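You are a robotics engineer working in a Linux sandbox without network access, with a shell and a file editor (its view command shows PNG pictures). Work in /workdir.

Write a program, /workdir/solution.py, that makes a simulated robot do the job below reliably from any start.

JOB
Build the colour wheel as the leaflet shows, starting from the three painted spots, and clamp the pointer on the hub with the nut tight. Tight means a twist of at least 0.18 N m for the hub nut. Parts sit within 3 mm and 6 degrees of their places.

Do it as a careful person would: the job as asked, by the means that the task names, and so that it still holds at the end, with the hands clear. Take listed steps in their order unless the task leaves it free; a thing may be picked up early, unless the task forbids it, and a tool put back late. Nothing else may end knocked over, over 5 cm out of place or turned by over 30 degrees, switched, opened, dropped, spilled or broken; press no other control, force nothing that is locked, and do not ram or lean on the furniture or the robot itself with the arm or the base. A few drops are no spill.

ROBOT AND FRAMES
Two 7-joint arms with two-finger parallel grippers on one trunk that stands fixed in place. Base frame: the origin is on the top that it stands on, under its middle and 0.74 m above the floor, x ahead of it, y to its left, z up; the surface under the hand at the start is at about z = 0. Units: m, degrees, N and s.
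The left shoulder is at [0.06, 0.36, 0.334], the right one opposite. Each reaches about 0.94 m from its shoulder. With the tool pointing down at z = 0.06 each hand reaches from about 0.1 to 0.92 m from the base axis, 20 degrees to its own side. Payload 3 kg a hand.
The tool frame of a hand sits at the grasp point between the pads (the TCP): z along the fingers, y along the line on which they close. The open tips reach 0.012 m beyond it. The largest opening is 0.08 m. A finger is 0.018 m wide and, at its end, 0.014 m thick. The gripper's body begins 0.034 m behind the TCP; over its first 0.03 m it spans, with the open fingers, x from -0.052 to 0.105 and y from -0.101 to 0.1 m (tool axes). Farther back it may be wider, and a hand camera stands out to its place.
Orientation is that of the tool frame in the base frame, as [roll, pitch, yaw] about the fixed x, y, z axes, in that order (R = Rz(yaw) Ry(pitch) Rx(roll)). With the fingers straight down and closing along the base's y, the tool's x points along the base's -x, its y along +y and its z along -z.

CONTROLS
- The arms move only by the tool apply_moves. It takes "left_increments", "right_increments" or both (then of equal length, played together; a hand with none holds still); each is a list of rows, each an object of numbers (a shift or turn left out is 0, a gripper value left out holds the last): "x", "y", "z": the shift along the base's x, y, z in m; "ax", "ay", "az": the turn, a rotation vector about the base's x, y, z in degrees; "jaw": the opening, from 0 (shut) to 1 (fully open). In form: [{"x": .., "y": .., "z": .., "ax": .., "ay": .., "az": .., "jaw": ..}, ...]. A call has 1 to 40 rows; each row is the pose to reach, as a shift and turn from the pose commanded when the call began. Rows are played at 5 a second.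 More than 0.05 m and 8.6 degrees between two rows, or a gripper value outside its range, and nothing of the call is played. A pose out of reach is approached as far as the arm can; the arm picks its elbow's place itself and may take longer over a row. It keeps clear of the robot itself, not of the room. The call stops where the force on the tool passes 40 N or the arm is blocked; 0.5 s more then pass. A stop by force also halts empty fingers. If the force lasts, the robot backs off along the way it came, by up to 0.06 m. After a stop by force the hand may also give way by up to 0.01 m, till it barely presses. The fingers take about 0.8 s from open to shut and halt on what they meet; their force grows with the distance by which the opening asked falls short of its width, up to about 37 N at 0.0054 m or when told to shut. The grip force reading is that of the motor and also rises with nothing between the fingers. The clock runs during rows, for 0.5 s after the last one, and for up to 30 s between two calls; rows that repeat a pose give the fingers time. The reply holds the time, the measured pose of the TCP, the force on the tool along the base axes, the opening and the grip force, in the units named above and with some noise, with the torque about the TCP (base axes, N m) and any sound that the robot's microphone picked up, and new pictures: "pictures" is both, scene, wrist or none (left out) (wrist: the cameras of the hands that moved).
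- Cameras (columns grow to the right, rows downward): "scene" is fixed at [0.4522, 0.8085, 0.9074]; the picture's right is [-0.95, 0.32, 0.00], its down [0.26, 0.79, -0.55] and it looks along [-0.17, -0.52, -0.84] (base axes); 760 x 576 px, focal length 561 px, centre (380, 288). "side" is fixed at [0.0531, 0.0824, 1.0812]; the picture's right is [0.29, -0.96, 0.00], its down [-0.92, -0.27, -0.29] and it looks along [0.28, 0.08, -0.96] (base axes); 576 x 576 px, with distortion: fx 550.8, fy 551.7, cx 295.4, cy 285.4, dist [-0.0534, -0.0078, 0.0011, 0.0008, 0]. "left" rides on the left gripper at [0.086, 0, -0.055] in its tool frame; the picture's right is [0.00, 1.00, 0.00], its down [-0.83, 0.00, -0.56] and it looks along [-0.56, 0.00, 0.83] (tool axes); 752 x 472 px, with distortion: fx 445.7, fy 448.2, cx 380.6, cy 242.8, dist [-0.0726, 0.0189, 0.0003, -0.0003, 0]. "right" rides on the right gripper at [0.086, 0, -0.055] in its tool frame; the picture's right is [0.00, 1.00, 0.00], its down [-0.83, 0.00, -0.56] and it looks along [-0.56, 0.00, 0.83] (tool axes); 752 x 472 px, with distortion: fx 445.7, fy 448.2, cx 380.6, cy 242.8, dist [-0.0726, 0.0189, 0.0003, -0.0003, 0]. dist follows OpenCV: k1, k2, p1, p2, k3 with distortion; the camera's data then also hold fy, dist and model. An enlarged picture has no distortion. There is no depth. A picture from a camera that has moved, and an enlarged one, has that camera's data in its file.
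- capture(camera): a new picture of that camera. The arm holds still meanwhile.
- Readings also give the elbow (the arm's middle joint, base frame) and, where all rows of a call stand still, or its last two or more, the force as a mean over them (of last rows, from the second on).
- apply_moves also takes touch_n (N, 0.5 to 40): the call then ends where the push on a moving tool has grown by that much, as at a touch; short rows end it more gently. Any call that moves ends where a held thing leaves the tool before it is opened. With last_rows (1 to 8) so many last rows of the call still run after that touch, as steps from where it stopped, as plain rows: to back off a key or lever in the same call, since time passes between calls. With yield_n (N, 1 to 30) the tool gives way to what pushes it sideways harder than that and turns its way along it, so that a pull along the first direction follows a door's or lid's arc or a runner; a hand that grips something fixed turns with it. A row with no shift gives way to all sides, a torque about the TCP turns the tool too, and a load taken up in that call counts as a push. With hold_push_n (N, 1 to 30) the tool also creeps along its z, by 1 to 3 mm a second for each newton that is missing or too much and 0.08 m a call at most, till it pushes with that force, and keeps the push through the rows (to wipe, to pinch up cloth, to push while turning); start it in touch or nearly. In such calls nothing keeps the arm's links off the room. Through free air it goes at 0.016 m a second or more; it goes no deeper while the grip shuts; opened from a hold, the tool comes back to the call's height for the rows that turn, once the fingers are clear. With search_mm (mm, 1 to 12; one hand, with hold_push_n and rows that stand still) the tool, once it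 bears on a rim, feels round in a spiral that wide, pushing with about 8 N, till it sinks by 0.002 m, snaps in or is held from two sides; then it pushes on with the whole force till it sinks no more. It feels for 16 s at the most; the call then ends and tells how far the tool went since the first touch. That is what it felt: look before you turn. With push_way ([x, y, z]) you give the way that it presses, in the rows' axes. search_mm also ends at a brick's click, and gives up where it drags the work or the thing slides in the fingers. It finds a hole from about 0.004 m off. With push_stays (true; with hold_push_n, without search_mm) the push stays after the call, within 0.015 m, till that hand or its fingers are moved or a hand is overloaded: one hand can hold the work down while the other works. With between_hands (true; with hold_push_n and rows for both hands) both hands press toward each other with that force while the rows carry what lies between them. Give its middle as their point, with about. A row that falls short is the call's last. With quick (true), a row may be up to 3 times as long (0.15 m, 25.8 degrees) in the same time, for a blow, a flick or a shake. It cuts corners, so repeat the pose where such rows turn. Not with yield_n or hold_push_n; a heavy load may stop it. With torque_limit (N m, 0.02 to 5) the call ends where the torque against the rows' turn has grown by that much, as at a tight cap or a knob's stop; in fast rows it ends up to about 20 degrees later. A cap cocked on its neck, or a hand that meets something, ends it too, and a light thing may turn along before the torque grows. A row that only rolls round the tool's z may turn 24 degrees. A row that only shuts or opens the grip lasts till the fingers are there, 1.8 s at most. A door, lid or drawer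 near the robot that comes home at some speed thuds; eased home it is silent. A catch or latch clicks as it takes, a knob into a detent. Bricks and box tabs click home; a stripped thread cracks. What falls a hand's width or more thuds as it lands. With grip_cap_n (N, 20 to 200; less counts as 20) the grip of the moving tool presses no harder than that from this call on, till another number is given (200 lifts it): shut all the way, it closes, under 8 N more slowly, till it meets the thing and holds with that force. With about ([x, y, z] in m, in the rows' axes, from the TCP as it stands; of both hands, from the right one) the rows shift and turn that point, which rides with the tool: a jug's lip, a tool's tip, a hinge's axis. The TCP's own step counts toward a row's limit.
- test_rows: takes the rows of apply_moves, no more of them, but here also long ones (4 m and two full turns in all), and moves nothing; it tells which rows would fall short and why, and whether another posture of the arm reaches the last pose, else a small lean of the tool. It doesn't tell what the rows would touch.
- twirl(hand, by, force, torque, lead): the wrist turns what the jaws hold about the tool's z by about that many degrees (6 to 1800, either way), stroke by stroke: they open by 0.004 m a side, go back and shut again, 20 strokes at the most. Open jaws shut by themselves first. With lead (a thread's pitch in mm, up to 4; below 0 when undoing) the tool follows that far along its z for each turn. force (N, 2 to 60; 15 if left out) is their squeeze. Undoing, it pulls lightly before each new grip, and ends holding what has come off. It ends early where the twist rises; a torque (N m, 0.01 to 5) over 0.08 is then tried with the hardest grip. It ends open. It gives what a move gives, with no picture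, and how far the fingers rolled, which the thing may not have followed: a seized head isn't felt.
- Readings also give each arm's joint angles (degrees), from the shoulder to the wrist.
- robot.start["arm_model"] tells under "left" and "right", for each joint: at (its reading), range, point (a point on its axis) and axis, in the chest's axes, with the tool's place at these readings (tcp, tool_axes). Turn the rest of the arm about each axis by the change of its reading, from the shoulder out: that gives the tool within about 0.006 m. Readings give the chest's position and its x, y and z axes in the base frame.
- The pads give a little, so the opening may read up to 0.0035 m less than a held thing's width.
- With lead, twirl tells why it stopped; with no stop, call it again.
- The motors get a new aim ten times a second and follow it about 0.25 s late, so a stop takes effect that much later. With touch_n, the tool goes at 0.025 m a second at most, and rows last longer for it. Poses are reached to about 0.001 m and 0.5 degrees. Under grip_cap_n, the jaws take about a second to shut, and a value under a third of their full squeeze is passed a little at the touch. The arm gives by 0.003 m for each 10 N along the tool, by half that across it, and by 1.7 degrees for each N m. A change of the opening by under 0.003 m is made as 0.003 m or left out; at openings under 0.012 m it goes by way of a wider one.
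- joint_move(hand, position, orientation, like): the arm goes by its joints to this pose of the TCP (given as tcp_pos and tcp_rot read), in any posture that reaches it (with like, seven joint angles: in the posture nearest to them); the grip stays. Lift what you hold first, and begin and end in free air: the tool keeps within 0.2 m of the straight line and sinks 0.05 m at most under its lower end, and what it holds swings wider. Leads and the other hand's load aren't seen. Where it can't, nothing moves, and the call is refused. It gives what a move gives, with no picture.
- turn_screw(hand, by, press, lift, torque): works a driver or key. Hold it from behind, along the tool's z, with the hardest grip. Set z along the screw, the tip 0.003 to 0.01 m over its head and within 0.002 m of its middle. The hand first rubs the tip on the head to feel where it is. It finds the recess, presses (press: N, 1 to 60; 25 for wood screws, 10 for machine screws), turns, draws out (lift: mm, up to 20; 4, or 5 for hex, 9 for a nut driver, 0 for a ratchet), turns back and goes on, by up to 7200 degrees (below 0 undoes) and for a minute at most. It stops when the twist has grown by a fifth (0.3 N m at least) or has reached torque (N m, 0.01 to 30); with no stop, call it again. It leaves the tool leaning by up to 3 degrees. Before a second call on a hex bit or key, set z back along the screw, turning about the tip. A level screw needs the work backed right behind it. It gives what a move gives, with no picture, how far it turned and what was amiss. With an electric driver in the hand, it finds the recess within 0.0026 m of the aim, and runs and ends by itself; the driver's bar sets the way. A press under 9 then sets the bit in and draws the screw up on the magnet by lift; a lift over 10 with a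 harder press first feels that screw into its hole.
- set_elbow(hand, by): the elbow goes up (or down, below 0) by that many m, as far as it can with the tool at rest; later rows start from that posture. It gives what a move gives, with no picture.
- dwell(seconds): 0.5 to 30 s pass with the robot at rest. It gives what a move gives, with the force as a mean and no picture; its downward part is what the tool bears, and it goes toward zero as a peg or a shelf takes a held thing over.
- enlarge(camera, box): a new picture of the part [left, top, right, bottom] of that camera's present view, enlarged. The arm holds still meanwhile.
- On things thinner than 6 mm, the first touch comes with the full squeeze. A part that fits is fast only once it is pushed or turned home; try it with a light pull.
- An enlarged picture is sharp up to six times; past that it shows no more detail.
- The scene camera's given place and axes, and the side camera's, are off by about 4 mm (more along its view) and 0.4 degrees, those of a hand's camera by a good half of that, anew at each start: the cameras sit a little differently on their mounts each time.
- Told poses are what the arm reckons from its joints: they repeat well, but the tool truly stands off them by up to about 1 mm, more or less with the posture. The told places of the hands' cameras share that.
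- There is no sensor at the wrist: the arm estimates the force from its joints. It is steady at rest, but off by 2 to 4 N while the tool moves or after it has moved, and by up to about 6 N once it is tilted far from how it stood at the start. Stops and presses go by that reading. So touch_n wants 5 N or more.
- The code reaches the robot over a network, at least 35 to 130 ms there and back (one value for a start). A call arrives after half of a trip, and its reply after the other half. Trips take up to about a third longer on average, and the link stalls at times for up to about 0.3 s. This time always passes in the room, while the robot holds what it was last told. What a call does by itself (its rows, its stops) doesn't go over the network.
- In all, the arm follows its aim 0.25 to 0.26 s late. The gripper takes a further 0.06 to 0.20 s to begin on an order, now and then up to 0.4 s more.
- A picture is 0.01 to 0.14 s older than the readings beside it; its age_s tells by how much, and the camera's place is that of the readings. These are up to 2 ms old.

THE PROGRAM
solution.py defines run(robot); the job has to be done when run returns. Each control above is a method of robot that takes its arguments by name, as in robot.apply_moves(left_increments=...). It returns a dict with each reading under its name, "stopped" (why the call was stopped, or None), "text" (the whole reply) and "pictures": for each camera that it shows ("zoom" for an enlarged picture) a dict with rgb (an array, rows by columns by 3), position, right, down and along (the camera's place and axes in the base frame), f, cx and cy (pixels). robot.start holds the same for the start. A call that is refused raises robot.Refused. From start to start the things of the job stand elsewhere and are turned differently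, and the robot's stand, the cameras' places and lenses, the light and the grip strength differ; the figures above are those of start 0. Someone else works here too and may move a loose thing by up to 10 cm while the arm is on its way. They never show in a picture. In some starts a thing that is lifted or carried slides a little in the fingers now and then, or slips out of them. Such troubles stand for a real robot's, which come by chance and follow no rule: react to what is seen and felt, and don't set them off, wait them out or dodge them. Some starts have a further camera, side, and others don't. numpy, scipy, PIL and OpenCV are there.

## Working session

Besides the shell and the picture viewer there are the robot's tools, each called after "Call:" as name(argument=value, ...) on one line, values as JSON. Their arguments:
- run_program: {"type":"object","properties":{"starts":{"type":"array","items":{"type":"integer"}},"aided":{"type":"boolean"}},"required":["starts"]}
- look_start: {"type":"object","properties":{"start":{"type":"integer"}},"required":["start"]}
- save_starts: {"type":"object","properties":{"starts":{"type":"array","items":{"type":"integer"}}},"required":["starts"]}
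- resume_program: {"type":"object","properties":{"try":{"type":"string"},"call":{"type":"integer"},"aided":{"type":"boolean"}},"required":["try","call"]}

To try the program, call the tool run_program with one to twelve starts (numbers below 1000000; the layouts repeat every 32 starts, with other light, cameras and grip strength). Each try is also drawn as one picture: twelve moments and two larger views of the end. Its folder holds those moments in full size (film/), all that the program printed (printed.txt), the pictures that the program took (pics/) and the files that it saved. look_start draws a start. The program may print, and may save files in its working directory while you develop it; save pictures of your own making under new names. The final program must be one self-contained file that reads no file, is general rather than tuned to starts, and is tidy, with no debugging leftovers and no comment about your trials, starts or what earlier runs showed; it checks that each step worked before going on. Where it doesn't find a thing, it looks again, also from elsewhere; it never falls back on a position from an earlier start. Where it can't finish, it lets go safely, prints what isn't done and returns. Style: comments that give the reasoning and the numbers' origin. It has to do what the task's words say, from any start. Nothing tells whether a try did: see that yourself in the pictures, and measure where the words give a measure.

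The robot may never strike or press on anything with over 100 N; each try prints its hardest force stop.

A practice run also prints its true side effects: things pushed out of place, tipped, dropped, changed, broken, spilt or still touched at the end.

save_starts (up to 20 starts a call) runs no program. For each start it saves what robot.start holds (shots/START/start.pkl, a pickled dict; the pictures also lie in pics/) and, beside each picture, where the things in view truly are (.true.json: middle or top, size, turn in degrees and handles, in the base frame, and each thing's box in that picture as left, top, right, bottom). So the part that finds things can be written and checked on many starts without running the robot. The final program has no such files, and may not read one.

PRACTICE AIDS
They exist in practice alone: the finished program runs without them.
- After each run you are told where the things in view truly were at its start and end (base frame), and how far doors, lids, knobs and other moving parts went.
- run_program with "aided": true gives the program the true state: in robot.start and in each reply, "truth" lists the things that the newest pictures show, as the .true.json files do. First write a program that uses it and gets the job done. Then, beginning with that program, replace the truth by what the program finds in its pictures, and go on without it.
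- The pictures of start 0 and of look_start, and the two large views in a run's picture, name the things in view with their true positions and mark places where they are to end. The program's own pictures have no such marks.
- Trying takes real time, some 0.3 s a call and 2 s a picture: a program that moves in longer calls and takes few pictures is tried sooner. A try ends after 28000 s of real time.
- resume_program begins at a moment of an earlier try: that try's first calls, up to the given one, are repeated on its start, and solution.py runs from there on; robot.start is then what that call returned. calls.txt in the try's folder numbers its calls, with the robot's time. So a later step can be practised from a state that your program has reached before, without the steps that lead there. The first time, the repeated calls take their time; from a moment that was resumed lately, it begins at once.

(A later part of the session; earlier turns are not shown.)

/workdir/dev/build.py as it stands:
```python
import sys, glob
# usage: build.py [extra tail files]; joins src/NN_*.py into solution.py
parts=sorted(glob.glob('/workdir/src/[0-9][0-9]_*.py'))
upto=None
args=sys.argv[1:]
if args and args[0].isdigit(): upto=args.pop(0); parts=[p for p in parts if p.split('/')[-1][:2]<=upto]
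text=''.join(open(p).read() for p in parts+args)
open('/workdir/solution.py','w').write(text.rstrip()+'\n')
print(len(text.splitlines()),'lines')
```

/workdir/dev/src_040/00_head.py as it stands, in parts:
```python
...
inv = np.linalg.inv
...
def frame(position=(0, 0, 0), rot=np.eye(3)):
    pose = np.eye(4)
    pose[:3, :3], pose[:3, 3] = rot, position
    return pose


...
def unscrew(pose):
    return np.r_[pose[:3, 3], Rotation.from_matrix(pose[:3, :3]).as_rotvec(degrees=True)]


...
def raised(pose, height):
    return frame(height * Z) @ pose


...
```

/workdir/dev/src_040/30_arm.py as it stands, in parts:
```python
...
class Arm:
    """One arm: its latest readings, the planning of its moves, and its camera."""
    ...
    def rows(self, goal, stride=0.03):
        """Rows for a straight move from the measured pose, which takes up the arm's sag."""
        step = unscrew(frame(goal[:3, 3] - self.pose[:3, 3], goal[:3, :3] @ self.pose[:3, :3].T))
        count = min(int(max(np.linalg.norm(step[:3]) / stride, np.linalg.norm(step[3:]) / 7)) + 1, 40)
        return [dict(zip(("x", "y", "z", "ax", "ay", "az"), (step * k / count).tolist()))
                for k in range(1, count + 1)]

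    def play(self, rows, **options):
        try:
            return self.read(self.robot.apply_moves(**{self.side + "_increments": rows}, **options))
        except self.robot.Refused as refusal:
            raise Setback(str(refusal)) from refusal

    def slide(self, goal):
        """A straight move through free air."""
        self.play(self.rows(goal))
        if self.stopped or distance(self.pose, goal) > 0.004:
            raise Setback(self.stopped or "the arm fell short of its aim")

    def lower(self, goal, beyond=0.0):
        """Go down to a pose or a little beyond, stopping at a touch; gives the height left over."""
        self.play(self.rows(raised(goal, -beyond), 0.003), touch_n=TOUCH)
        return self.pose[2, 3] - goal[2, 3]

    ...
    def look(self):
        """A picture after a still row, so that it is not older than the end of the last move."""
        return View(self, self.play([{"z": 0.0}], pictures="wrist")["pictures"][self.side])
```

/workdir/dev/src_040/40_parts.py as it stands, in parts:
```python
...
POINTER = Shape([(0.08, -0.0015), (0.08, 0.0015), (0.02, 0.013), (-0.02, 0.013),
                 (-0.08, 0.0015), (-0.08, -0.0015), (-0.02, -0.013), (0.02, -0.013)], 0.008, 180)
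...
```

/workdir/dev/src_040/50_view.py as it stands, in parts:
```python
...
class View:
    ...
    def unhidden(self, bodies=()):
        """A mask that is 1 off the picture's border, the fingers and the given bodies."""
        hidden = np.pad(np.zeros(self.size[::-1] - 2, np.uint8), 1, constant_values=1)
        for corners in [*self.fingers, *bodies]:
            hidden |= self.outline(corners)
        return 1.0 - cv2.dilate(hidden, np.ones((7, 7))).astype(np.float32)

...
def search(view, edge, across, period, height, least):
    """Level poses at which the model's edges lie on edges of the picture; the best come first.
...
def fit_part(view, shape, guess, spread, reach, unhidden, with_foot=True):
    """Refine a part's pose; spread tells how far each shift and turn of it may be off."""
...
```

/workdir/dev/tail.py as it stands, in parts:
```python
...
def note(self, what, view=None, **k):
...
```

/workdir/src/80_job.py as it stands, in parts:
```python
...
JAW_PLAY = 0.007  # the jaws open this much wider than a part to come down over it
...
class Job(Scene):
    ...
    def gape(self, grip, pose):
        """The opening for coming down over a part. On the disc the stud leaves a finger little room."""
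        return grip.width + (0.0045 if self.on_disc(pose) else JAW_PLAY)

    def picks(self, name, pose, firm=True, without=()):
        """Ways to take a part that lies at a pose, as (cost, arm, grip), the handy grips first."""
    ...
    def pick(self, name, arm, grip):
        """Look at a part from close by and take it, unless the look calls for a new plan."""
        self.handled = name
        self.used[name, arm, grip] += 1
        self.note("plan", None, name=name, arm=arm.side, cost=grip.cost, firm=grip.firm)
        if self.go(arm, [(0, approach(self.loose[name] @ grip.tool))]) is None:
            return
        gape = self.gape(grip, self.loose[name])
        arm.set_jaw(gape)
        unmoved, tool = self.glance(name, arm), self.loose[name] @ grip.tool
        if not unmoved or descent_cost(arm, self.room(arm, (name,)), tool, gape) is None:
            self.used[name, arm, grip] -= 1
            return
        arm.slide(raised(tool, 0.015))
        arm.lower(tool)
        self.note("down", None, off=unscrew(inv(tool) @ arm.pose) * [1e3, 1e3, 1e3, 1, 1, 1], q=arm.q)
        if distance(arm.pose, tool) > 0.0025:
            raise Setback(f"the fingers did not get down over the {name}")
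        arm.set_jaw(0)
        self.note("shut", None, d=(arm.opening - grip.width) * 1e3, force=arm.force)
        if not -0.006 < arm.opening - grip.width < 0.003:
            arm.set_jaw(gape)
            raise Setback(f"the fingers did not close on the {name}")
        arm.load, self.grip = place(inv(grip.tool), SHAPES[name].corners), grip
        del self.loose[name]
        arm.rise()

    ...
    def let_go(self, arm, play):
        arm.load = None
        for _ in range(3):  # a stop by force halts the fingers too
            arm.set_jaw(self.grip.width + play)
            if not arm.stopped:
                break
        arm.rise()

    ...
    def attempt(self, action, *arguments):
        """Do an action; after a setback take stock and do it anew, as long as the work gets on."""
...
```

```bash
cd /workdir && sed -i 's/(0.0045 if self.on_disc(pose)/(0.004 if self.on_disc(pose)/' src/80_job.py && cat > dev/x3.py <<'E'
def go_on(self):
    arm = self.arms[0]
    for cost in (141, 150, 174, 132, 144, 126, 141, 150, 174):
        def one():
            pose = self.loose['pointer']
            ways = [w for w in self.picks('pointer', pose, False) if w[1] is arm and round(w[2].cost) == cost]
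            # outward lean only: the hand's body lies further out than the TCP
            ways = [w for w in ways if abs((w[2].tool @ frame(-0.05 * Z))[0, 3]) >= abs(w[2].tool[0, 3]) - 1e-6]
            if not ways: return self.note('none', None, cost=cost)
            grip = ways[0][2]
            self.pick('pointer', arm, grip)
            if arm.load is None: return self.note('not taken', None, cost=cost)
            down = arm.pose.copy(); down[2, 3] = (pose @ grip.tool)[2, 3]
            arm.play(arm.rows(frame((-0.04, 0, 0)) @ arm.pose)); arm.play(arm.rows(frame((0.04, 0, 0)) @ arm.pose))
            v = arm.look()
            f = fit_part(v, POINTER, v.tool @ inv(grip.tool), (0.002, 0.002, 0.002, 1, 4, 5), 0.004, v.unhidden())
            self.note('carried', v, cost=cost, q=f.quality, d=unscrew(grip.tool @ inv(v.tool) @ f.pose) * [1e3, 1e3, 1e3, 1, 1, 1], opening=arm.opening * 1e3)
            arm.slide(raised(down, 0.02)); left = arm.lower(down, 0.003); self.note('put', None, left=left * 1e3)
            self.loose['pointer'] = pose; self.let_go(arm, JAW_PLAY)
        self.idle = 0
        self.attempt(one)
Job.go_on = go_on
E
python3 dev/build.py dev/tail.py dev/x3.py
```

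```text
1985 lines
```

Call:
run_program(starts=[29,10,47], aided=true)

```text
start 29: the program ran to its end; ended at 273 s after 154 calls; force stops 0; side effects: none; picture: runs/041_start29/film.png
truly, at the start (base frame, m): colour wheel disc middle [0.355, 0.2, 0.028], turned -90.0 degrees; primrose tint tile middle [0.294, -0.231, 0.011], turned -106.0 degrees; peach tint tile middle [0.432, -0.11, 0.011], turned -85.0 degrees; rose tint tile middle [0.395, 0.615, 0.011], turned 121.0 degrees; lilac tint tile middle [0.327, -0.084, 0.011], turned -93.0 degrees; sky tint tile middle [0.371, -0.218, 0.011], turned 53.0 degrees; mint tint tile middle [0.238, 0.407, 0.011], turned -165.0 degrees; yellow hue tile middle [0.18, 0.481, 0.01], turned -144.0 degrees; yellow orange hue tile middle [0.271, 0.484, 0.011], turned -8.0 degrees; orange hue tile middle [0.525, -0.174, 0.01], turned -148.0 degrees; red orange hue tile middle [0.315, 0.589, 0.011], turned -90.0 degrees; red hue tile middle [0.411, 0.001, 0.011], turned 23.0 degrees; red violet hue tile middle [0.395, 0.405, 0.011], turned -90.0 degrees; violet hue tile middle [0.256, -0.083, 0.011], turned -154.0 degrees; blue violet hue tile middle [0.374, 0.502, 0.011], turned -94.0 degrees; blue hue tile middle [0.209, -0.223, 0.011], turned 22.0 degrees
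truly, at the end (base frame, m): colour wheel disc middle [0.355, 0.2, 0.028], turned -90.0 degrees; primrose tint tile middle [0.294, -0.231, 0.011], turned -106.0 degrees; peach tint tile middle [0.432, -0.11, 0.011], turned -85.0 degrees; rose tint tile middle [0.395, 0.615, 0.011], turned 121.0 degrees; lilac tint tile middle [0.327, -0.084, 0.011], turned -93.0 degrees; sky tint tile middle [0.371, -0.218, 0.011], turned 53.0 degrees; mint tint tile middle [0.238, 0.407, 0.011], turned -165.0 degrees; yellow hue tile middle [0.18, 0.481, 0.01], turned -144.0 degrees; yellow orange hue tile middle [0.271, 0.484, 0.011], turned -8.0 degrees; orange hue tile middle [0.525, -0.174, 0.01], turned -148.0 degrees; red orange hue tile middle [0.315, 0.589, 0.011], turned -90.0 degrees; red hue tile middle [0.411, 0.001, 0.011], turned 23.0 degrees; red violet hue tile middle [0.395, 0.405, 0.011], turned -90.0 degrees; violet hue tile middle [0.256, -0.083, 0.011], turned -154.0 degrees; blue violet hue tile middle [0.374, 0.502, 0.011], turned -94.0 degrees; blue hue tile middle [0.209, -0.223, 0.011], turned 22.0 degrees
real 301 cpu 73 pictures 33 seated 0 tight False grip 37.7

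start 10: the program ran to its end; ended at 268 s after 155 calls; force stops 0; side effects: none; picture: runs/041_start10/film.png
truly, at the start (base frame, m): colour wheel disc middle [0.355, 0.2, 0.028], turned -90.0 degrees; primrose tint tile middle [0.332, -0.236, 0.011], turned -103.0 degrees; peach tint tile middle [0.517, -0.141, 0.011], turned -78.0 degrees; rose tint tile middle [0.395, 0.497, 0.011], turned -90.0 degrees; lilac tint tile middle [0.224, -0.106, 0.011], turned 32.0 degrees; sky tint tile middle [0.475, -0.015, 0.011], turned 144.0 degrees; mint tint tile middle [0.315, 0.405, 0.011], turned -90.0 degrees; yellow hue tile middle [0.235, 0.405, 0.011], turned -90.0 degrees; yellow orange hue tile middle [0.315, 0.497, 0.011], turned -90.0 degrees; orange hue tile middle [0.365, -0.093, 0.011], turned 176.0 degrees; red orange hue tile middle [0.315, 0.589, 0.011], turned -90.0 degrees; red hue tile middle [0.328, -0.016, 0.011], turned -8.0 degrees; red violet hue tile middle [0.395, 0.405, 0.011], turned -90.0 degrees; violet hue tile middle [0.452, -0.221, 0.011], turned -157.0 degrees; blue violet hue tile middle [0.235, 0.497, 0.011], turned -90.0 degrees; blue hue tile middle [0.185, -0.249, 0.01], turned -165.0 degrees
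truly, at the end (base frame, m): colour wheel disc middle [0.355, 0.2, 0.028], turned -90.0 degrees; primrose tint tile middle [0.332, -0.236, 0.011], turned -103.0 degrees; peach tint tile middle [0.517, -0.141, 0.011], turned -78.0 degrees; rose tint tile middle [0.395, 0.497, 0.011], turned -90.0 degrees; lilac tint tile middle [0.224, -0.106, 0.011], turned 32.0 degrees; sky tint tile middle [0.475, -0.015, 0.011], turned 144.0 degrees; mint tint tile middle [0.315, 0.405, 0.011], turned -90.0 degrees; yellow hue tile middle [0.235, 0.405, 0.011], turned -90.0 degrees; yellow orange hue tile middle [0.315, 0.497, 0.011], turned -90.0 degrees; orange hue tile middle [0.365, -0.093, 0.011], turned 176.0 degrees; red orange hue tile middle [0.315, 0.589, 0.011], turned -90.0 degrees; red hue tile middle [0.328, -0.016, 0.011], turned -8.0 degrees; red violet hue tile middle [0.395, 0.405, 0.011], turned -90.0 degrees; violet hue tile middle [0.452, -0.221, 0.011], turned -157.0 degrees; blue violet hue tile middle [0.235, 0.497, 0.011], turned -90.0 degrees; blue hue tile middle [0.185, -0.249, 0.01], turned -165.0 degrees
real 301 cpu 82 pictures 33 seated 0 tight False grip 25.6

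start 47: the program ran to its end; ended at 269 s after 145 calls; force stops 0; side effects: none; picture: runs/041_start47/film.png
truly, at the start (base frame, m): colour wheel disc middle [0.355, 0.2, 0.028], turned -90.0 degrees; primrose tint tile middle [0.297, -0.186, 0.011], turned -98.0 degrees; peach tint tile middle [0.383, -0.23, 0.011], turned 116.0 degrees; rose tint tile middle [0.4, 0.518, 0.011], turned -75.0 degrees; lilac tint tile middle [0.185, -0.131, 0.01], turned 4.0 degrees; sky tint tile middle [0.268, -0.023, 0.011], turned 12.0 degrees; mint tint tile middle [0.315, 0.405, 0.011], turned -90.0 degrees; yellow hue tile middle [0.211, 0.389, 0.011], turned 0.0 degrees; yellow orange hue tile middle [0.407, 0.405, 0.011], turned 169.0 degrees; orange hue tile middle [0.315, -0.097, 0.011], turned -90.0 degrees; red orange hue tile middle [0.305, 0.596, 0.011], turned -101.0 degrees; red hue tile middle [0.406, 0.004, 0.011], turned -78.0 degrees; red violet hue tile middle [0.486, 0.615, 0.011], turned -114.0 degrees; violet hue tile middle [0.476, -0.103, 0.011], turned -85.0 degrees; blue hue tile middle [0.2, -0.216, 0.011], turned -105.0 degrees; blue green hue tile middle [0.389, 0.618, 0.011], turned -132.0 degrees
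truly, at the end (base frame, m): colour wheel disc middle [0.355, 0.2, 0.028], turned -90.0 degrees; primrose tint tile middle [0.297, -0.186, 0.011], turned -98.0 degrees; peach tint tile middle [0.383, -0.23, 0.011], turned 116.0 degrees; rose tint tile middle [0.4, 0.518, 0.011], turned -75.0 degrees; lilac tint tile middle [0.185, -0.131, 0.01], turned 4.0 degrees; sky tint tile middle [0.268, -0.023, 0.011], turned 12.0 degrees; mint tint tile middle [0.315, 0.405, 0.011], turned -90.0 degrees; yellow hue tile middle [0.211, 0.389, 0.011], turned 0.0 degrees; yellow orange hue tile middle [0.407, 0.405, 0.011], turned 169.0 degrees; orange hue tile middle [0.315, -0.097, 0.011], turned -90.0 degrees; red orange hue tile middle [0.305, 0.596, 0.011], turned -101.0 degrees; red hue tile middle [0.406, 0.004, 0.011], turned -78.0 degrees; red violet hue tile middle [0.486, 0.615, 0.011], turned -114.0 degrees; violet hue tile middle [0.476, -0.103, 0.011], turned -85.0 degrees; blue violet hue tile middle [0.194, 0.555, 0.011], turned -40.0 degrees; blue hue tile middle [0.2, -0.216, 0.011], turned -105.0 degrees
real 297 cpu 82 pictures 32 seated 0 tight False grip 23.7
```

```bash
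cd /workdir && for s in 29 10 47; do grep -E " (shut|carried|none|not taken|SETBACK|put) " runs/041_start$s/notes.txt | cut -d' ' -f1,4- | cut -c1-100 | awk '/ shut /{s=$3; next} / put /{next} {print $0, s}'; echo; done
```

```text
47 carried cost=141 q=1.00 d=[-1.74 -0.22 0.80 -0.04 0.95 -0.48] opening=25.00 d=-1.00
54 not taken cost=150 d=-1.00
64 carried cost=174 q=1.00 d=[-0.30 -0.40 0.43 0.01 1.41 0.16] opening=21.20 d=-4.80
78 carried cost=132 q=1.00 d=[0.47 -0.29 0.40 -0.05 1.12 0.02] opening=25.00 d=-1.00
92 carried cost=144 q=1.00 d=[-0.09 -0.16 -0.46 0.06 1.07 0.01] opening=21.40 d=-4.60
106 carried cost=126 q=1.00 d=[0.29 0.04 -0.45 0.07 1.34 -1.31] opening=25.00 d=-1.00
120 carried cost=141 q=0.98 d=[-0.12 -0.38 -0.54 -0.07 0.03 -0.59] opening=25.00 d=-1.00
134 carried cost=150 q=1.00 d=[0.93 -0.25 -0.24 0.02 1.23 -0.73] opening=24.10 d=-1.90
148 carried cost=174 q=0.97 d=[0.03 -0.22 -0.02 0.06 -0.48 -0.35] opening=21.40 d=-4.60

48 carried cost=141 q=1.00 d=[-0.34 -0.32 -1.88 -0.01 -1.61 -0.22] opening=25.10 d=-0.90
62 carried cost=150 q=1.00 d=[-1.36 -0.10 0.67 0.01 0.89 -0.23] opening=23.70 d=-2.30
76 carried cost=174 q=1.00 d=[-0.58 -0.06 0.63 0.01 0.83 -0.59] opening=21.40 d=-4.60
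90 carried cost=132 q=1.00 d=[0.36 -0.40 -0.81 -0.00 0.96 0.23] opening=25.10 d=-0.90
104 carried cost=144 q=1.00 d=[-2.30 -0.18 -0.05 0.08 0.75 -0.69] opening=21.00 d=-5.00
118 carried cost=126 q=1.00 d=[-2.08 -0.04 -0.03 -0.01 0.88 -0.63] opening=25.10 d=-0.90
125 not taken cost=141 d=-0.90
135 carried cost=150 q=0.91 d=[1.34 -0.42 -0.47 -1.20 -2.70 -0.36] opening=23.90 d=-2.10
149 carried cost=174 q=0.91 d=[-0.47 -0.21 -0.49 0.06 -0.34 -1.09] opening=21.60 d=-4.40

48 carried cost=141 q=1.00 d=[-1.62 0.41 0.28 0.03 0.80 1.02] opening=25.00 d=-1.00
62 carried cost=150 q=0.98 d=[-2.00 0.71 0.43 -0.04 0.79 0.55] opening=23.20 d=-2.80
76 carried cost=174 q=1.00 d=[-1.01 0.92 0.43 -0.03 0.61 0.14] opening=21.40 d=-4.60
90 carried cost=132 q=1.00 d=[-0.66 0.35 0.35 -0.00 -0.17 0.06] opening=25.40 d=-0.60
104 carried cost=144 q=1.00 d=[-0.98 0.44 0.55 -0.06 0.77 0.98] opening=21.80 d=-4.20
118 carried cost=126 q=1.00 d=[-1.98 0.41 0.56 -0.03 0.79 0.33] opening=25.20 d=-0.80
125 not taken cost=141 d=-0.80
129 not taken cost=150 d=-0.80
139 carried cost=174 q=1.00 d=[3.57 -0.45 0.97 0.47 0.21 1.16] opening=21.80 d=-4.20
```

```bash
cd /workdir && sed -i 's/if not -0.006 < arm.opening - grip.width < 0.003:/if not -0.007 < arm.opening - grip.width < 0.003:/' src/80_job.py && python3 - <<'E'
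import glob,re,collections
C=collections.Counter()
for f in sorted(glob.glob('runs/0[34]*_start*/notes.txt')):
    last=None
    for l in open(f):
        m=re.search(r' plan name=(\S+)',l)
        if m: last=m[1]
        if 'a part slipped' in l: C[last]+=1
print(C)
E
grep -h " leaflet " runs/0[34]*/notes.txt | grep -c None; cat > dev/x4.py <<'E'
import random
RNG = random.Random(os.urandom(8)); PLAN = {}; DROPS = Counter()
_pick, _jm, _look = Job.pick, Arm.joint_move, Arm.look
def pick(self, name, arm, grip):
    PLAN.clear(); _pick(self, name, arm, grip)
    chance = {'pointer': (1, 0.5, 0), 'nut': (1, 0.8, 0.5)}.get(name, (0.15, 0, 0))
    if arm.load is not None and DROPS[name] < 3 and RNG.random() < chance[DROPS[name]]:
        PLAN.update(name=name, where=RNG.choice(['way', 'way', 'way', 'high', 'low']), looks=0)
def drop(arm):
    DROPS[PLAN['name']] += 1; note(None, 'DROP', name=PLAN['name'], where=PLAN['where'], at=arm.pose); PLAN.clear()
    key = arm.side + '_increments'
    arm.robot.apply_moves(**{key: [{'jaw': min((arm.opening + 0.006) / 0.08, 1)}]})
    arm.play([{'jaw': 0.0}])
def jm(self, q):
    if self.load is not None and PLAN.get('where') == 'way':
        if _jm(self, self.q + RNG.uniform(0.3, 0.95) * (q - self.q)): drop(self)
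    return _jm(self, q)
def look(self):
    if self.load is not None and PLAN:
        PLAN['looks'] += 1
        if PLAN['looks'] == {'high': 1, 'low': 2}.get(PLAN['where']): drop(self)
    return _look(self)
Job.pick, Arm.joint_move, Arm.look = pick, jm, look
E
python3 dev/build.py dev/tail.py dev/x4.py
```

```text
Counter({'primrose': 4, 'red-orange': 4, 'yellow-green': 3, 'yellow': 3, 'blue-green': 3, 'orange': 3, 'nut': 2, 'blue-violet': 2, 'blue': 2, 'violet': 2, 'pointer': 2, 'red': 2, 'rose': 2, 'sky': 1, 'green': 1, 'red-violet': 1})
0
1986 lines
```

Call:
run_program(starts=[0,6,10,13,19,20,29,31], aided=true)

```text
start 0: the program ran to its end; ended at 1016 s after 449 calls; force stops 1, the hardest at 40 N; side effects: none; picture: runs/042_start0/film.png
truly, at the start (base frame, m): colour wheel disc middle [0.355, 0.2, 0.028], turned -90.0 degrees; primrose tint tile middle [0.423, -0.235, 0.011], turned -173.0 degrees; peach tint tile middle [0.395, -0.097, 0.011], turned -90.0 degrees; rose tint tile middle [0.395, 0.497, 0.011], turned -90.0 degrees; lilac tint tile middle [0.504, -0.14, 0.011], turned -131.0 degrees; sky tint tile middle [0.462, 0.014, 0.011], turned -12.0 degrees; mint tint tile middle [0.315, 0.405, 0.011], turned -90.0 degrees; yellow hue tile middle [0.247, 0.394, 0.011], turned 87.0 degrees; yellow orange hue tile middle [0.315, 0.497, 0.011], turned -90.0 degrees; orange hue tile middle [0.315, -0.097, 0.011], turned -90.0 degrees; red orange hue tile middle [0.315, 0.589, 0.011], turned -90.0 degrees; red hue tile middle [0.378, -0.016, 0.011], turned -92.0 degrees; red violet hue tile middle [0.395, 0.405, 0.011], turned -90.0 degrees; violet hue tile middle [0.422, -0.165, 0.011], turned -2.0 degrees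; blue violet hue tile middle [0.235, 0.497, 0.011], turned -90.0 degrees; blue hue tile middle [0.208, -0.161, 0.011], turned -134.0 degrees
truly, at the end (base frame, m): colour wheel disc middle [0.355, 0.2, 0.028], turned -90.0 degrees; primrose tint tile middle [0.488, -0.071, 0.029], turned -123.0 degrees; peach tint tile middle [0.395, -0.097, 0.011], turned -90.0 degrees; rose tint tile middle [0.395, 0.497, 0.011], turned -90.0 degrees; lilac tint tile middle [0.504, -0.14, 0.011], turned -131.0 degrees; sky tint tile middle [0.462, 0.014, 0.011], turned -12.0 degrees; mint tint tile middle [0.315, 0.405, 0.011], turned -90.0 degrees; yellow hue tile middle [0.462, 0.199, 0.02], turned -90.0 degrees; yellow orange hue tile middle [0.447, 0.146, 0.02], turned -120.0 degrees; orange hue tile middle [0.408, 0.108, 0.02], turned -150.0 degrees; red orange hue tile middle [0.355, 0.093, 0.02], turned -180.0 degrees; red hue tile middle [0.301, 0.107, 0.02], turned 150.0 degrees; red violet hue tile middle [0.262, 0.146, 0.02], turned 120.0 degrees; violet hue tile middle [0.248, 0.2, 0.02], turned 90.0 degrees; blue violet hue tile middle [0.262, 0.253, 0.02], turned 60.0 degrees; blue hue tile middle [0.302, 0.293, 0.02], turned 30.0 degrees
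STUCK the primrose is not to be found ['primrose', 'peach', 'rose', 'lilac', 'sky', 'mint', 'pointer', 'nut']
real 1148 cpu 330 pictures 120 seated 12 tight False grip 37.7

start 6: the program ran to its end; ended at 979 s after 550 calls; force stops 0; side effects: none; picture: runs/042_start6/film.png
truly, at the start (base frame, m): colour wheel disc middle [0.355, 0.3, 0.028], turned -90.0 degrees; primrose tint tile middle [0.315, -0.089, 0.011], turned -90.0 degrees; peach tint tile middle [0.527, -0.015, 0.009], turned 101.0 degrees; rose tint tile middle [0.395, 0.597, 0.011], turned -90.0 degrees; lilac tint tile middle [0.381, -0.072, 0.011], turned -108.0 degrees; sky tint tile middle [0.315, 0.095, 0.011], turned -90.0 degrees; mint tint tile middle [0.318, 0.495, 0.011], turned 125.0 degrees; yellow hue tile middle [0.229, 0.497, 0.011], turned -58.0 degrees; yellow orange hue tile middle [0.318, 0.61, 0.011], turned 153.0 degrees; orange hue tile middle [0.487, -0.114, 0.011], turned -56.0 degrees; red orange hue tile middle [0.33, 0.73, 0.011], turned 143.0 degrees; red hue tile middle [0.395, 0.095, 0.011], turned -90.0 degrees; red violet hue tile middle [0.395, 0.505, 0.011], turned -90.0 degrees; violet hue tile middle [0.449, -0.022, 0.011], turned -88.0 degrees; blue violet hue tile middle [0.235, 0.597, 0.011], turned -90.0 degrees; blue hue tile middle [0.216, -0.125, 0.011], turned -67.0 degrees
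truly, at the end (base frame, m): colour wheel disc middle [0.359, 0.298, 0.028], turned -81.0 degrees; primrose tint tile middle [0.403, 0.305, 0.02], turned -81.0 degrees; peach tint tile middle [0.387, 0.264, 0.02], turned -141.0 degrees; rose tint tile middle [0.343, 0.257, 0.02], turned 159.0 degrees; lilac tint tile middle [0.315, 0.291, 0.02], turned 99.0 degrees; sky tint tile middle [0.331, 0.333, 0.02], turned 39.0 degrees; mint tint tile middle [0.375, 0.34, 0.02], turned -21.0 degrees; yellow hue tile middle [0.465, 0.316, 0.02], turned -81.0 degrees; yellow orange hue tile middle [0.459, 0.26, 0.02], turned -111.0 degrees; orange hue tile middle [0.426, 0.215, 0.02], turned -141.0 degrees; red orange hue tile middle [0.376, 0.193, 0.02], turned -171.0 degrees; red hue tile middle [0.32, 0.199, 0.02], turned 159.0 degrees; red violet hue tile middle [0.276, 0.231, 0.02], turned 129.0 degrees; violet hue tile middle [0.254, 0.282, 0.02], turned 99.0 degrees; blue violet hue tile middle [0.259, 0.337, 0.02], turned 68.0 degrees; blue hue tile middle [0.292, 0.382, 0.02], turned 39.0 degrees
STUCK the pointer is not where it was ['pointer', 'nut']
real 1105 cpu 205 pictures 120 seated 18 tight False grip 39.8

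start 10: the program ran to its end; ended at 1009 s after 652 calls; force stops 0; side effects: none; picture: runs/042_start10/film.png
truly, at the start (base frame, m): colour wheel disc middle [0.355, 0.2, 0.028], turned -90.0 degrees; primrose tint tile middle [0.332, -0.236, 0.011], turned -103.0 degrees; peach tint tile middle [0.517, -0.141, 0.011], turned -78.0 degrees; rose tint tile middle [0.395, 0.497, 0.011], turned -90.0 degrees; lilac tint tile middle [0.224, -0.106, 0.011], turned 32.0 degrees; sky tint tile middle [0.475, -0.015, 0.011], turned 144.0 degrees; mint tint tile middle [0.315, 0.405, 0.011], turned -90.0 degrees; yellow hue tile middle [0.235, 0.405, 0.011], turned -90.0 degrees; yellow orange hue tile middle [0.315, 0.497, 0.011], turned -90.0 degrees; orange hue tile middle [0.365, -0.093, 0.011], turned 176.0 degrees; red orange hue tile middle [0.315, 0.589, 0.011], turned -90.0 degrees; red hue tile middle [0.328, -0.016, 0.011], turned -8.0 degrees; red violet hue tile middle [0.395, 0.405, 0.011], turned -90.0 degrees; violet hue tile middle [0.452, -0.221, 0.011], turned -157.0 degrees; blue violet hue tile middle [0.235, 0.497, 0.011], turned -90.0 degrees; blue hue tile middle [0.185, -0.249, 0.01], turned -165.0 degrees
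truly, at the end (base frame, m): colour wheel disc middle [0.356, 0.202, 0.028], turned -109.0 degrees; primrose tint tile middle [0.398, 0.187, 0.02], turned -109.0 degrees; peach tint tile middle [0.365, 0.158, 0.02], turned -169.0 degrees; rose tint tile middle [0.322, 0.172, 0.02], turned 131.0 degrees; lilac tint tile middle [0.314, 0.216, 0.02], turned 71.0 degrees; sky tint tile middle [0.348, 0.245, 0.02], turned 10.0 degrees; mint tint tile middle [0.39, 0.23, 0.02], turned -49.0 degrees; yellow hue tile middle [0.457, 0.166, 0.02], turned -109.0 degrees; yellow orange hue tile middle [0.426, 0.121, 0.02], turned -139.0 degrees; orange hue tile middle [0.376, 0.096, 0.02], turned -169.0 degrees; red orange hue tile middle [0.321, 0.1, 0.02], turned 161.0 degrees; red hue tile middle [0.275, 0.131, 0.02], turned 131.0 degrees; red violet hue tile middle [0.251, 0.181, 0.02], turned 101.0 degrees; violet hue tile middle [0.255, 0.237, 0.02], turned 71.0 degrees; blue violet hue tile middle [0.286, 0.282, 0.02], turned 41.0 degrees; blue hue tile middle [0.336, 0.306, 0.02], turned 11.0 degrees
real 1217 cpu 95 pictures 116 seated 20 tight True grip 25.8

start 13: the program ran to its end; ended at 1159 s after 708 calls; force stops 0; side effects: none; picture: runs/042_start13/film.png
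truly, at the start (base frame, m): colour wheel disc middle [0.355, 0.2, 0.028], turned -90.0 degrees; primrose tint tile middle [0.207, -0.237, 0.011], turned 33.0 degrees; peach tint tile middle [0.418, -0.162, 0.011], turned -152.0 degrees; rose tint tile middle [0.395, 0.497, 0.011], turned -90.0 degrees; lilac tint tile middle [0.178, -0.106, 0.009], turned -95.0 degrees; sky tint tile middle [0.315, -0.005, 0.011], turned -90.0 degrees; mint tint tile middle [0.184, 0.596, 0.009], turned 89.0 degrees; yellow hue tile middle [0.235, 0.405, 0.011], turned -90.0 degrees; yellow orange hue tile middle [0.5, 0.609, 0.011], turned 168.0 degrees; orange hue tile middle [0.306, -0.12, 0.011], turned 4.0 degrees; red orange hue tile middle [0.315, 0.589, 0.011], turned -90.0 degrees; red hue tile middle [0.395, -0.005, 0.011], turned -90.0 degrees; red violet hue tile middle [0.395, 0.405, 0.011], turned -90.0 degrees; violet hue tile middle [0.501, -0.133, 0.011], turned 175.0 degrees; blue violet hue tile middle [0.235, 0.497, 0.011], turned -90.0 degrees; blue hue tile middle [0.377, -0.248, 0.009], turned 1.0 degrees
truly, at the end (base frame, m): colour wheel disc middle [0.356, 0.201, 0.028], turned -90.0 degrees; primrose tint tile middle [0.401, 0.201, 0.02], turned -90.0 degrees; peach tint tile middle [0.378, 0.162, 0.02], turned -150.0 degrees; rose tint tile middle [0.333, 0.163, 0.02], turned 150.0 degrees; lilac tint tile middle [0.311, 0.201, 0.02], turned 89.0 degrees; sky tint tile middle [0.334, 0.24, 0.02], turned 30.0 degrees; mint tint tile middle [0.379, 0.239, 0.02], turned -30.0 degrees; yellow hue tile middle [0.463, 0.2, 0.02], turned -90.0 degrees; yellow orange hue tile middle [0.448, 0.147, 0.02], turned -120.0 degrees; orange hue tile middle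 [0.409, 0.108, 0.02], turned -151.0 degrees; red orange hue tile middle [0.355, 0.094, 0.02], turned 180.0 degrees; red hue tile middle [0.302, 0.109, 0.02], turned 150.0 degrees; red violet hue tile middle [0.263, 0.147, 0.02], turned 120.0 degrees; violet hue tile middle [0.249, 0.202, 0.02], turned 89.0 degrees; blue violet hue tile middle [0.264, 0.255, 0.02], turned 59.0 degrees; blue hue tile middle [0.303, 0.294, 0.02], turned 30.0 degrees
real 1352 cpu 124 pictures 128 seated 20 tight True grip 27.8

start 19: the program ran to its end; ended at 1085 s after 644 calls; force stops 0; side effects: none; picture: runs/042_start19/film.png
truly, at the start (base frame, m): colour wheel disc middle [0.33, 0.28, 0.028], turned -88.0 degrees; primrose tint tile middle [0.302, -0.11, 0.011], turned -88.0 degrees; peach tint tile middle [0.466, -0.044, 0.011], turned -168.0 degrees; rose tint tile middle [0.361, 0.578, 0.011], turned -88.0 degrees; lilac tint tile middle [0.219, -0.021, 0.011], turned -88.0 degrees; sky tint tile middle [0.296, 0.096, 0.011], turned -8.0 degrees; mint tint tile middle [0.284, 0.484, 0.011], turned -88.0 degrees; yellow hue tile middle [0.232, 0.474, 0.011], turned -91.0 degrees; yellow orange hue tile middle [0.281, 0.576, 0.011], turned -88.0 degrees; orange hue tile middle [0.299, -0.018, 0.011], turned -88.0 degrees; red orange hue tile middle [0.298, 0.694, 0.011], turned 157.0 degrees; red hue tile middle [0.376, 0.076, 0.011], turned -88.0 degrees; red violet hue tile middle [0.364, 0.486, 0.011], turned -88.0 degrees; violet hue tile middle [0.367, -0.038, 0.011], turned -4.0 degrees; blue violet hue tile middle [0.201, 0.573, 0.011], turned -88.0 degrees; blue hue tile middle [0.203, -0.107, 0.011], turned 148.0 degrees
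truly, at the end (base frame, m): colour wheel disc middle [0.332, 0.277, 0.028], turned -108.0 degrees; primrose tint tile middle [0.374, 0.263, 0.02], turned -108.0 degrees; peach tint tile middle [0.342, 0.233, 0.02], turned -168.0 degrees; rose tint tile middle [0.299, 0.246, 0.02], turned 132.0 degrees; lilac tint tile middle [0.29, 0.29, 0.02], turned 72.0 degrees; sky tint tile middle [0.323, 0.32, 0.02], turned 12.0 degrees; mint tint tile middle [0.365, 0.306, 0.02], turned -48.0 degrees; yellow hue tile middle [0.433, 0.244, 0.02], turned -108.0 degrees; yellow orange hue tile middle [0.403, 0.198, 0.02], turned -138.0 degrees; orange hue tile middle [0.354, 0.172, 0.02], turned -168.0 degrees; red orange hue tile middle [0.299, 0.174, 0.02], turned 162.0 degrees; red hue tile middle [0.253, 0.205, 0.02], turned 132.0 degrees; red violet hue tile middle [0.227, 0.253, 0.02], turned 102.0 degrees; violet hue tile middle [0.23, 0.31, 0.02], turned 72.0 degrees; blue violet hue tile middle [0.26, 0.356, 0.02], turned 42.0 degrees; blue hue tile middle [0.309, 0.381, 0.02], turned 12.0 degrees
real 1234 cpu 103 pictures 112 seated 20 tight True grip 30.1

start 20: the program ran to its end; ended at 885 s after 553 calls; force stops 0; side effects: none; picture: runs/042_start20/film.png
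truly, at the start (base frame, m): colour wheel disc middle [0.305, 0.3, 0.028], turned -90.0 degrees; primrose tint tile middle [0.265, -0.089, 0.011], turned -90.0 degrees; peach tint tile middle [0.362, 0.072, 0.011], turned 154.0 degrees; rose tint tile middle [0.363, 0.573, 0.011], turned 19.0 degrees; lilac tint tile middle [0.142, 0.024, 0.011], turned -122.0 degrees; sky tint tile middle [0.367, -0.137, 0.011], turned 64.0 degrees; mint tint tile middle [0.281, 0.502, 0.011], turned -152.0 degrees; yellow hue tile middle [0.167, 0.499, 0.011], turned -62.0 degrees; yellow orange hue tile middle [0.265, 0.597, 0.011], turned -90.0 degrees; orange hue tile middle [0.248, 0.03, 0.011], turned -41.0 degrees; red orange hue tile middle [0.265, 0.689, 0.011], turned -90.0 degrees; red hue tile middle [0.464, -0.053, 0.011], turned -51.0 degrees; red violet hue tile middle [0.178, 0.695, 0.011], turned 13.0 degrees; violet hue tile middle [0.351, -0.022, 0.011], turned -114.0 degrees; blue violet hue tile middle [0.338, 0.681, 0.011], turned 75.0 degrees; blue hue tile middle [0.169, -0.109, 0.011], turned -117.0 degrees
truly, at the end (base frame, m): colour wheel disc middle [0.288, 0.315, 0.028], turned -110.0 degrees; primrose tint tile middle [0.33, 0.3, 0.02], turned -109.0 degrees; peach tint tile middle [0.296, 0.271, 0.02], turned -169.0 degrees; rose tint tile middle [0.254, 0.286, 0.02], turned 130.0 degrees; lilac tint tile middle [0.142, 0.024, 0.011], turned -122.0 degrees; sky tint tile middle [0.279, 0.358, 0.02], turned 10.0 degrees; mint tint tile middle [0.322, 0.344, 0.02], turned -50.0 degrees; yellow hue tile middle [0.389, 0.279, 0.02], turned -109.0 degrees; yellow orange hue tile middle [0.358, 0.234, 0.02], turned -139.0 degrees; orange hue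 tile middle [0.308, 0.21, 0.02], turned -169.0 degrees; red orange hue tile middle [0.253, 0.214, 0.02], turned 160.0 degrees; red hue tile middle [0.206, 0.245, 0.02], turned 131.0 degrees; red violet hue tile middle [0.182, 0.295, 0.02], turned 101.0 degrees; violet hue tile middle [0.187, 0.35, 0.02], turned 71.0 degrees; blue violet hue tile middle [0.219, 0.397, 0.02], turned 40.0 degrees; blue hue tile middle [0.269, 0.42, 0.02], turned 10.0 degrees
STUCK no hand gets at the disc to turn it ['lilac', 'pointer', 'nut']
real 967 cpu 127 pictures 113 seated 17 tight False grip 26.8

start 29: the program ran to its end; ended at 1234 s after 716 calls; force stops 0; side effects: none; picture: runs/042_start29/film.png
truly, at the start (base frame, m): colour wheel disc middle [0.355, 0.2, 0.028], turned -90.0 degrees; primrose tint tile middle [0.294, -0.231, 0.011], turned -106.0 degrees; peach tint tile middle [0.432, -0.11, 0.011], turned -85.0 degrees; rose tint tile middle [0.395, 0.615, 0.011], turned 121.0 degrees; lilac tint tile middle [0.327, -0.084, 0.011], turned -93.0 degrees; sky tint tile middle [0.371, -0.218, 0.011], turned 53.0 degrees; mint tint tile middle [0.238, 0.407, 0.011], turned -165.0 degrees; yellow hue tile middle [0.18, 0.481, 0.01], turned -144.0 degrees; yellow orange hue tile middle [0.271, 0.484, 0.011], turned -8.0 degrees; orange hue tile middle [0.525, -0.174, 0.01], turned -148.0 degrees; red orange hue tile middle [0.315, 0.589, 0.011], turned -90.0 degrees; red hue tile middle [0.411, 0.001, 0.011], turned 23.0 degrees; red violet hue tile middle [0.395, 0.405, 0.011], turned -90.0 degrees; violet hue tile middle [0.256, -0.083, 0.011], turned -154.0 degrees; blue violet hue tile middle [0.374, 0.502, 0.011], turned -94.0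 degrees; blue hue tile middle [0.209, -0.223, 0.011], turned 22.0 degrees
truly, at the end (base frame, m): colour wheel disc middle [0.355, 0.198, 0.028], turned -90.0 degrees; primrose tint tile middle [0.4, 0.198, 0.02], turned -90.0 degrees; peach tint tile middle [0.378, 0.16, 0.02], turned -150.0 degrees; rose tint tile middle [0.333, 0.16, 0.02], turned 150.0 degrees; lilac tint tile middle [0.31, 0.199, 0.02], turned 90.0 degrees; sky tint tile middle [0.333, 0.237, 0.02], turned 30.0 degrees; mint tint tile middle [0.377, 0.237, 0.02], turned -30.0 degrees; yellow hue tile middle [0.462, 0.198, 0.02], turned -90.0 degrees; yellow orange hue tile middle [0.447, 0.145, 0.02], turned -119.0 degrees; orange hue tile middle [0.409, 0.106, 0.02], turned -150.0 degrees; red orange hue tile middle [0.355, 0.091, 0.02], turned -180.0 degrees; red hue tile middle [0.301, 0.106, 0.02], turned -30.0 degrees; red violet hue tile middle [0.263, 0.145, 0.02], turned 120.0 degrees; violet hue tile middle [0.248, 0.199, 0.02], turned 90.0 degrees; blue violet hue tile middle [0.262, 0.252, 0.02], turned 60.0 degrees; blue hue tile middle [0.301, 0.291, 0.02], turned 30.0 degrees
STUCK the nut is not where it was ['nut']
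real 1219 cpu 179 pictures 164 seated 19 tight False grip 37.9

start 31: the program ran to its end; ended at 1314 s after 744 calls; force stops 0; side effects: none; picture: runs/042_start31/film.png
truly, at the start (base frame, m): colour wheel disc middle [0.355, 0.3, 0.028], turned -90.0 degrees; primrose tint tile middle [0.366, -0.109, 0.011], turned -141.0 degrees; peach tint tile middle [0.387, -0.024, 0.011], turned -130.0 degrees; rose tint tile middle [0.341, 0.491, 0.011], turned 86.0 degrees; lilac tint tile middle [0.181, -0.034, 0.009], turned 79.0 degrees; sky tint tile middle [0.465, 0.096, 0.011], turned -86.0 degrees; mint tint tile middle [0.408, 0.498, 0.011], turned -96.0 degrees; yellow hue tile middle [0.182, 0.487, 0.01], turned 10.0 degrees; yellow orange hue tile middle [0.334, 0.602, 0.011], turned 98.0 degrees; orange hue tile middle [0.293, 0.041, 0.011], turned 138.0 degrees; red orange hue tile middle [0.328, 0.689, 0.011], turned -170.0 degrees; red hue tile middle [0.472, -0.059, 0.011], turned -26.0 degrees; red violet hue tile middle [0.527, 0.668, 0.01], turned -90.0 degrees; violet hue tile middle [0.452, -0.141, 0.011], turned 33.0 degrees; blue violet hue tile middle [0.191, 0.595, 0.011], turned -178.0 degrees; blue hue tile middle [0.251, -0.126, 0.011], turned -129.0 degrees
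truly, at the end (base frame, m): colour wheel disc middle [0.36, 0.291, 0.028], turned -81.0 degrees; primrose tint tile middle [0.403, 0.298, 0.02], turned -81.0 degrees; peach tint tile middle [0.388, 0.257, 0.02], turned -141.0 degrees; rose tint tile middle [0.344, 0.249, 0.02], turned 159.0 degrees; lilac tint tile middle [0.316, 0.284, 0.02], turned 99.0 degrees; sky tint tile middle [0.332, 0.326, 0.02], turned 39.0 degrees; mint tint tile middle [0.376, 0.333, 0.02], turned -21.0 degrees; yellow hue tile middle [0.465, 0.308, 0.02], turned -81.0 degrees; yellow orange hue tile middle [0.459, 0.253, 0.02], turned -110.0 degrees; orange hue tile middle [0.427, 0.208, 0.02], turned -141.0 degrees; red orange hue tile middle [0.377, 0.185, 0.02], turned -171.0 degrees; red hue tile middle [0.321, 0.191, 0.02], turned 159.0 degrees; red violet hue tile middle [0.276, 0.223, 0.02], turned 129.0 degrees; violet hue tile middle [0.253, 0.274, 0.02], turned 99.0 degrees; blue violet hue tile middle [0.26, 0.329, 0.02], turned 69.0 degrees; blue hue tile middle [0.292, 0.374, 0.02], turned 39.0 degrees
STUCK the nut is not to be found ['nut']
real 1286 cpu 175 pictures 182 seated 19 tight False grip 40.7
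```

```bash
cd /workdir && for s in 0 6 10 13 19 20 29 31; do echo "== $s"; grep -E " (DROP|SETBACK|put|drag|searched) " runs/042_start$s/notes.txt | grep -v "a part slipped" | cut -d' ' -f1,4- | cut -c1-110 | awk '{k=$2 $3 $4 $5 $6 $7; if (k==p) {n++} else {if (n) print "   x" n+1; n=0; print} p=k} END {if (n) print "   x" n+1}'; done
```

```text
== 0
87 SETBACK why=stopped in row 2 (left hand): the held thing left the tool; the commanded pose is now the measu
124 DROP name=orange where=low at=(407.8,107.0,44.8 h29.7 s0.9)
195 DROP name=red-orange where=way at=(425.6,257.0,85.0 h-152.4 s0.5)
207 SETBACK why=the fingers did not get down over the red-violet
282 put name=red-orange pose=(354.1,-20.0,17.1 h0.0 s0.0) left=-0.75 TRUE err [-0.87 0.00 -0.43] yaw 0.0 tilt 
328 DROP name=primrose where=way at=(474.6,-54.0,89.1 h40.5 s0.8)
362 SETBACK why=the primrose is not to be found
   x2
== 6
69 DROP name=blue where=low at=(301.1,392.8,46.6 h-150.0 s1.1)
121 DROP name=orange where=low at=(376.1,194.7,46.1 h-169.0 s1.1)
388 DROP name=mint where=low at=(375.1,340.0,45.6 h159.1 s1.0)
409 DROP name=pointer where=way at=(440.0,580.6,85.4 h129.6 s0.4)
424 DROP name=pointer where=way at=(433.7,579.5,83.5 h-43.8 s3.9)
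449 SETBACK why=the arm fell short of its aim
450 SETBACK why=the disc is not to be seen
   x5
464 SETBACK why=the pointer does not sit well in the fingers
471 put name=pointer pose=(399.6,0.0,12.4 h0.0 s0.0) left=-6.12
478 SETBACK why=the pointer is not where it was
494 drag name=pointer arm=left shift=[35 0.00 0.00] tool=(421.2,107.4,28.0 h168.0 s20.1)
500 SETBACK why=the pointer is not where it was
== 10
94 put name=yellow pose=(315.1,0.0,17.5 h0.0 s0.0) left=-0.95 TRUE err [-0.88 1.00 -1.03] yaw 0.0 tilt 4
216 SETBACK why=the disc is not where it was
396 DROP name=pointer where=high at=(354.3,198.8,84.5 h161.0 s0.5)
415 DROP name=nut where=way at=(426.4,59.4,98.6 h119.8 s0.5)
432 DROP name=nut where=way at=(385.3,156.0,94.8 h-50.4 s0.1)
== 13
85 put name=yellow pose=(416.2,0.0,17.5 h0.0 s0.0) left=0.34 TRUE err [0.24 1.00 -1.02] yaw 1.0 tilt 3
95 DROP name=yellow where=way at=(449.7,90.5,84.9 h89.5 s0.4)
119 put name=yellow pose=(414.7,0.0,17.6 h0.0 s0.0) left=0.04 TRUE err [-0.27 1.00 0.06] yaw -1.0 tilt 0
279 DROP name=blue-green where=low at=(357.2,306.8,46.5 h-0.2 s1.2)
301 put name=yellow-green pose=(416.1,0.0,17.7 h0.0 s0.0) left=0.26
441 DROP name=pointer where=way at=(392.8,235.7,86.6 h-162.8 s0.8)
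457 DROP name=pointer where=way at=(359.2,205.0,85.1 h-177.8 s0.5)
466 SETBACK why=the pointer is not in its place
502 DROP name=nut where=high at=(356.9,200.4,97.9 h-0.1 s0.2)
== 19
61 SETBACK why=the fingers did not get down over the blue
77 DROP name=blue where=high at=(273.6,371.4,85.5 h32.3 s10.1)
98 put name=yellow pose=(408.9,40.0,17.4 h0.0 s0.0) left=-0.33 TRUE err [-2.07 0.00 -0.07] yaw 1.0 tilt 0
413 DROP name=pointer where=high at=(328.9,276.6,84.8 h-17.5 s0.1)
432 DROP name=nut where=way at=(477.3,-32.0,92.3 h99.9 s0.5)
449 DROP name=nut where=high at=(328.7,276.2,98.4 h-107.6 s0.4)
== 20
64 SETBACK why=the fingers did not close on the blue
79 SETBACK why=the disc is not where it was
95 put name=blue pose=(186.2,-60.0,18.0 h0.0 s0.0) left=-2.04 TRUE err [0.25 0.00 0.46] yaw 1.0 tilt 1
135 put name=yellow pose=(187.7,-40.0,18.5 h0.0 s0.0) left=-1.14 TRUE err [-0.30 0.00 0.96] yaw 1.0 tilt 0
183 put name=green pose=(268.4,0.0,17.8 h0.0 s0.0) left=-0.11
347 DROP name=blue-violet where=way at=(385.8,648.0,84.6 h66.0 s14.5)
359 SETBACK why=the fingers did not get down over the blue-violet
394 DROP name=primrose where=way at=(383.4,-24.8,94.6 h84.9 s18.5)
== 29
96 put name=blue pose=(394.9,0.0,17.8 h0.0 s0.0) left=-0.21 TRUE err [-0.07 0.00 0.33] yaw 0.0 tilt 0
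132 put name=yellow pose=(395.1,0.0,17.8 h0.0 s0.0) left=-1.06 TRUE err [0.10 1.00 0.34] yaw 0.0 tilt 0
160 DROP name=orange where=way at=(448.6,55.9,86.5 h-149.4 s1.1)
178 DROP name=violet where=low at=(248.6,201.0,50.3 h-90.0 s0.0)
193 DROP name=green where=way at=(348.6,199.9,89.0 h-54.5 s0.8)
211 put name=orange pose=(395.3,0.0,17.7 h0.0 s0.0) left=-1.10 TRUE err [-0.66 -1.00 0.20] yaw 0.0 tilt 0
241 put name=green pose=(395.6,0.0,17.9 h0.0 s0.0) left=-0.40
341 DROP name=blue-violet where=low at=(263.3,254.5,48.0 h-119.8 s0.3)
526 DROP name=pointer where=low at=(366.9,198.4,81.0 h179.9 s22.8)
545 DROP name=nut where=way at=(440.7,95.8,95.5 h168.7 s0.7)
561 SETBACK why=the nut does not sit well in the fingers
563 DROP name=nut where=low at=(454.5,198.0,236.2 h0.1 s0.2)
572 SETBACK why=the nut is not where it was
   x8
660 SETBACK why=the nut does not sit well in the fingers
667 put name=nut pose=(415.8,0.0,20.3 h0.0 s0.0) left=-4.45
672 SETBACK why=the nut is not where it was
== 31
64 DROP name=blue where=way at=(450.9,281.8,81.5 h164.2 s18.1)
139 DROP name=orange where=way at=(360.5,169.2,85.5 h-178.7 s0.3)
158 SETBACK why=the disc is not where it was
371 DROP name=rose where=high at=(341.1,250.2,84.7 h-21.5 s0.2)
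411 put name=lilac pose=(416.5,0.0,17.4 h0.0 s0.0) left=-0.29 TRUE err [-1.51 1.00 -0.11] yaw 0.0 tilt 0
446 put name=sky pose=(398.9,0.0,17.5 h0.0 s0.0) left=-1.45 TRUE err [-1.06 0.00 0.05] yaw 1.0 tilt 0
477 DROP name=pointer where=way at=(463.1,564.9,84.3 h-97.7 s0.1)
492 DROP name=pointer where=way at=(455.3,506.3,82.7 h-67.8 s6.9)
547 DROP name=nut where=low at=(360.0,292.0,84.7 h9.1 s0.2)
556 SETBACK why=the nut is not on the stud
565 SETBACK why=the nut is not where it was
   x4
607 DROP name=nut where=way at=(294.9,284.6,78.9 h105.5 s1.5)
646 SETBACK why=the nut is not to be found
   x2
```

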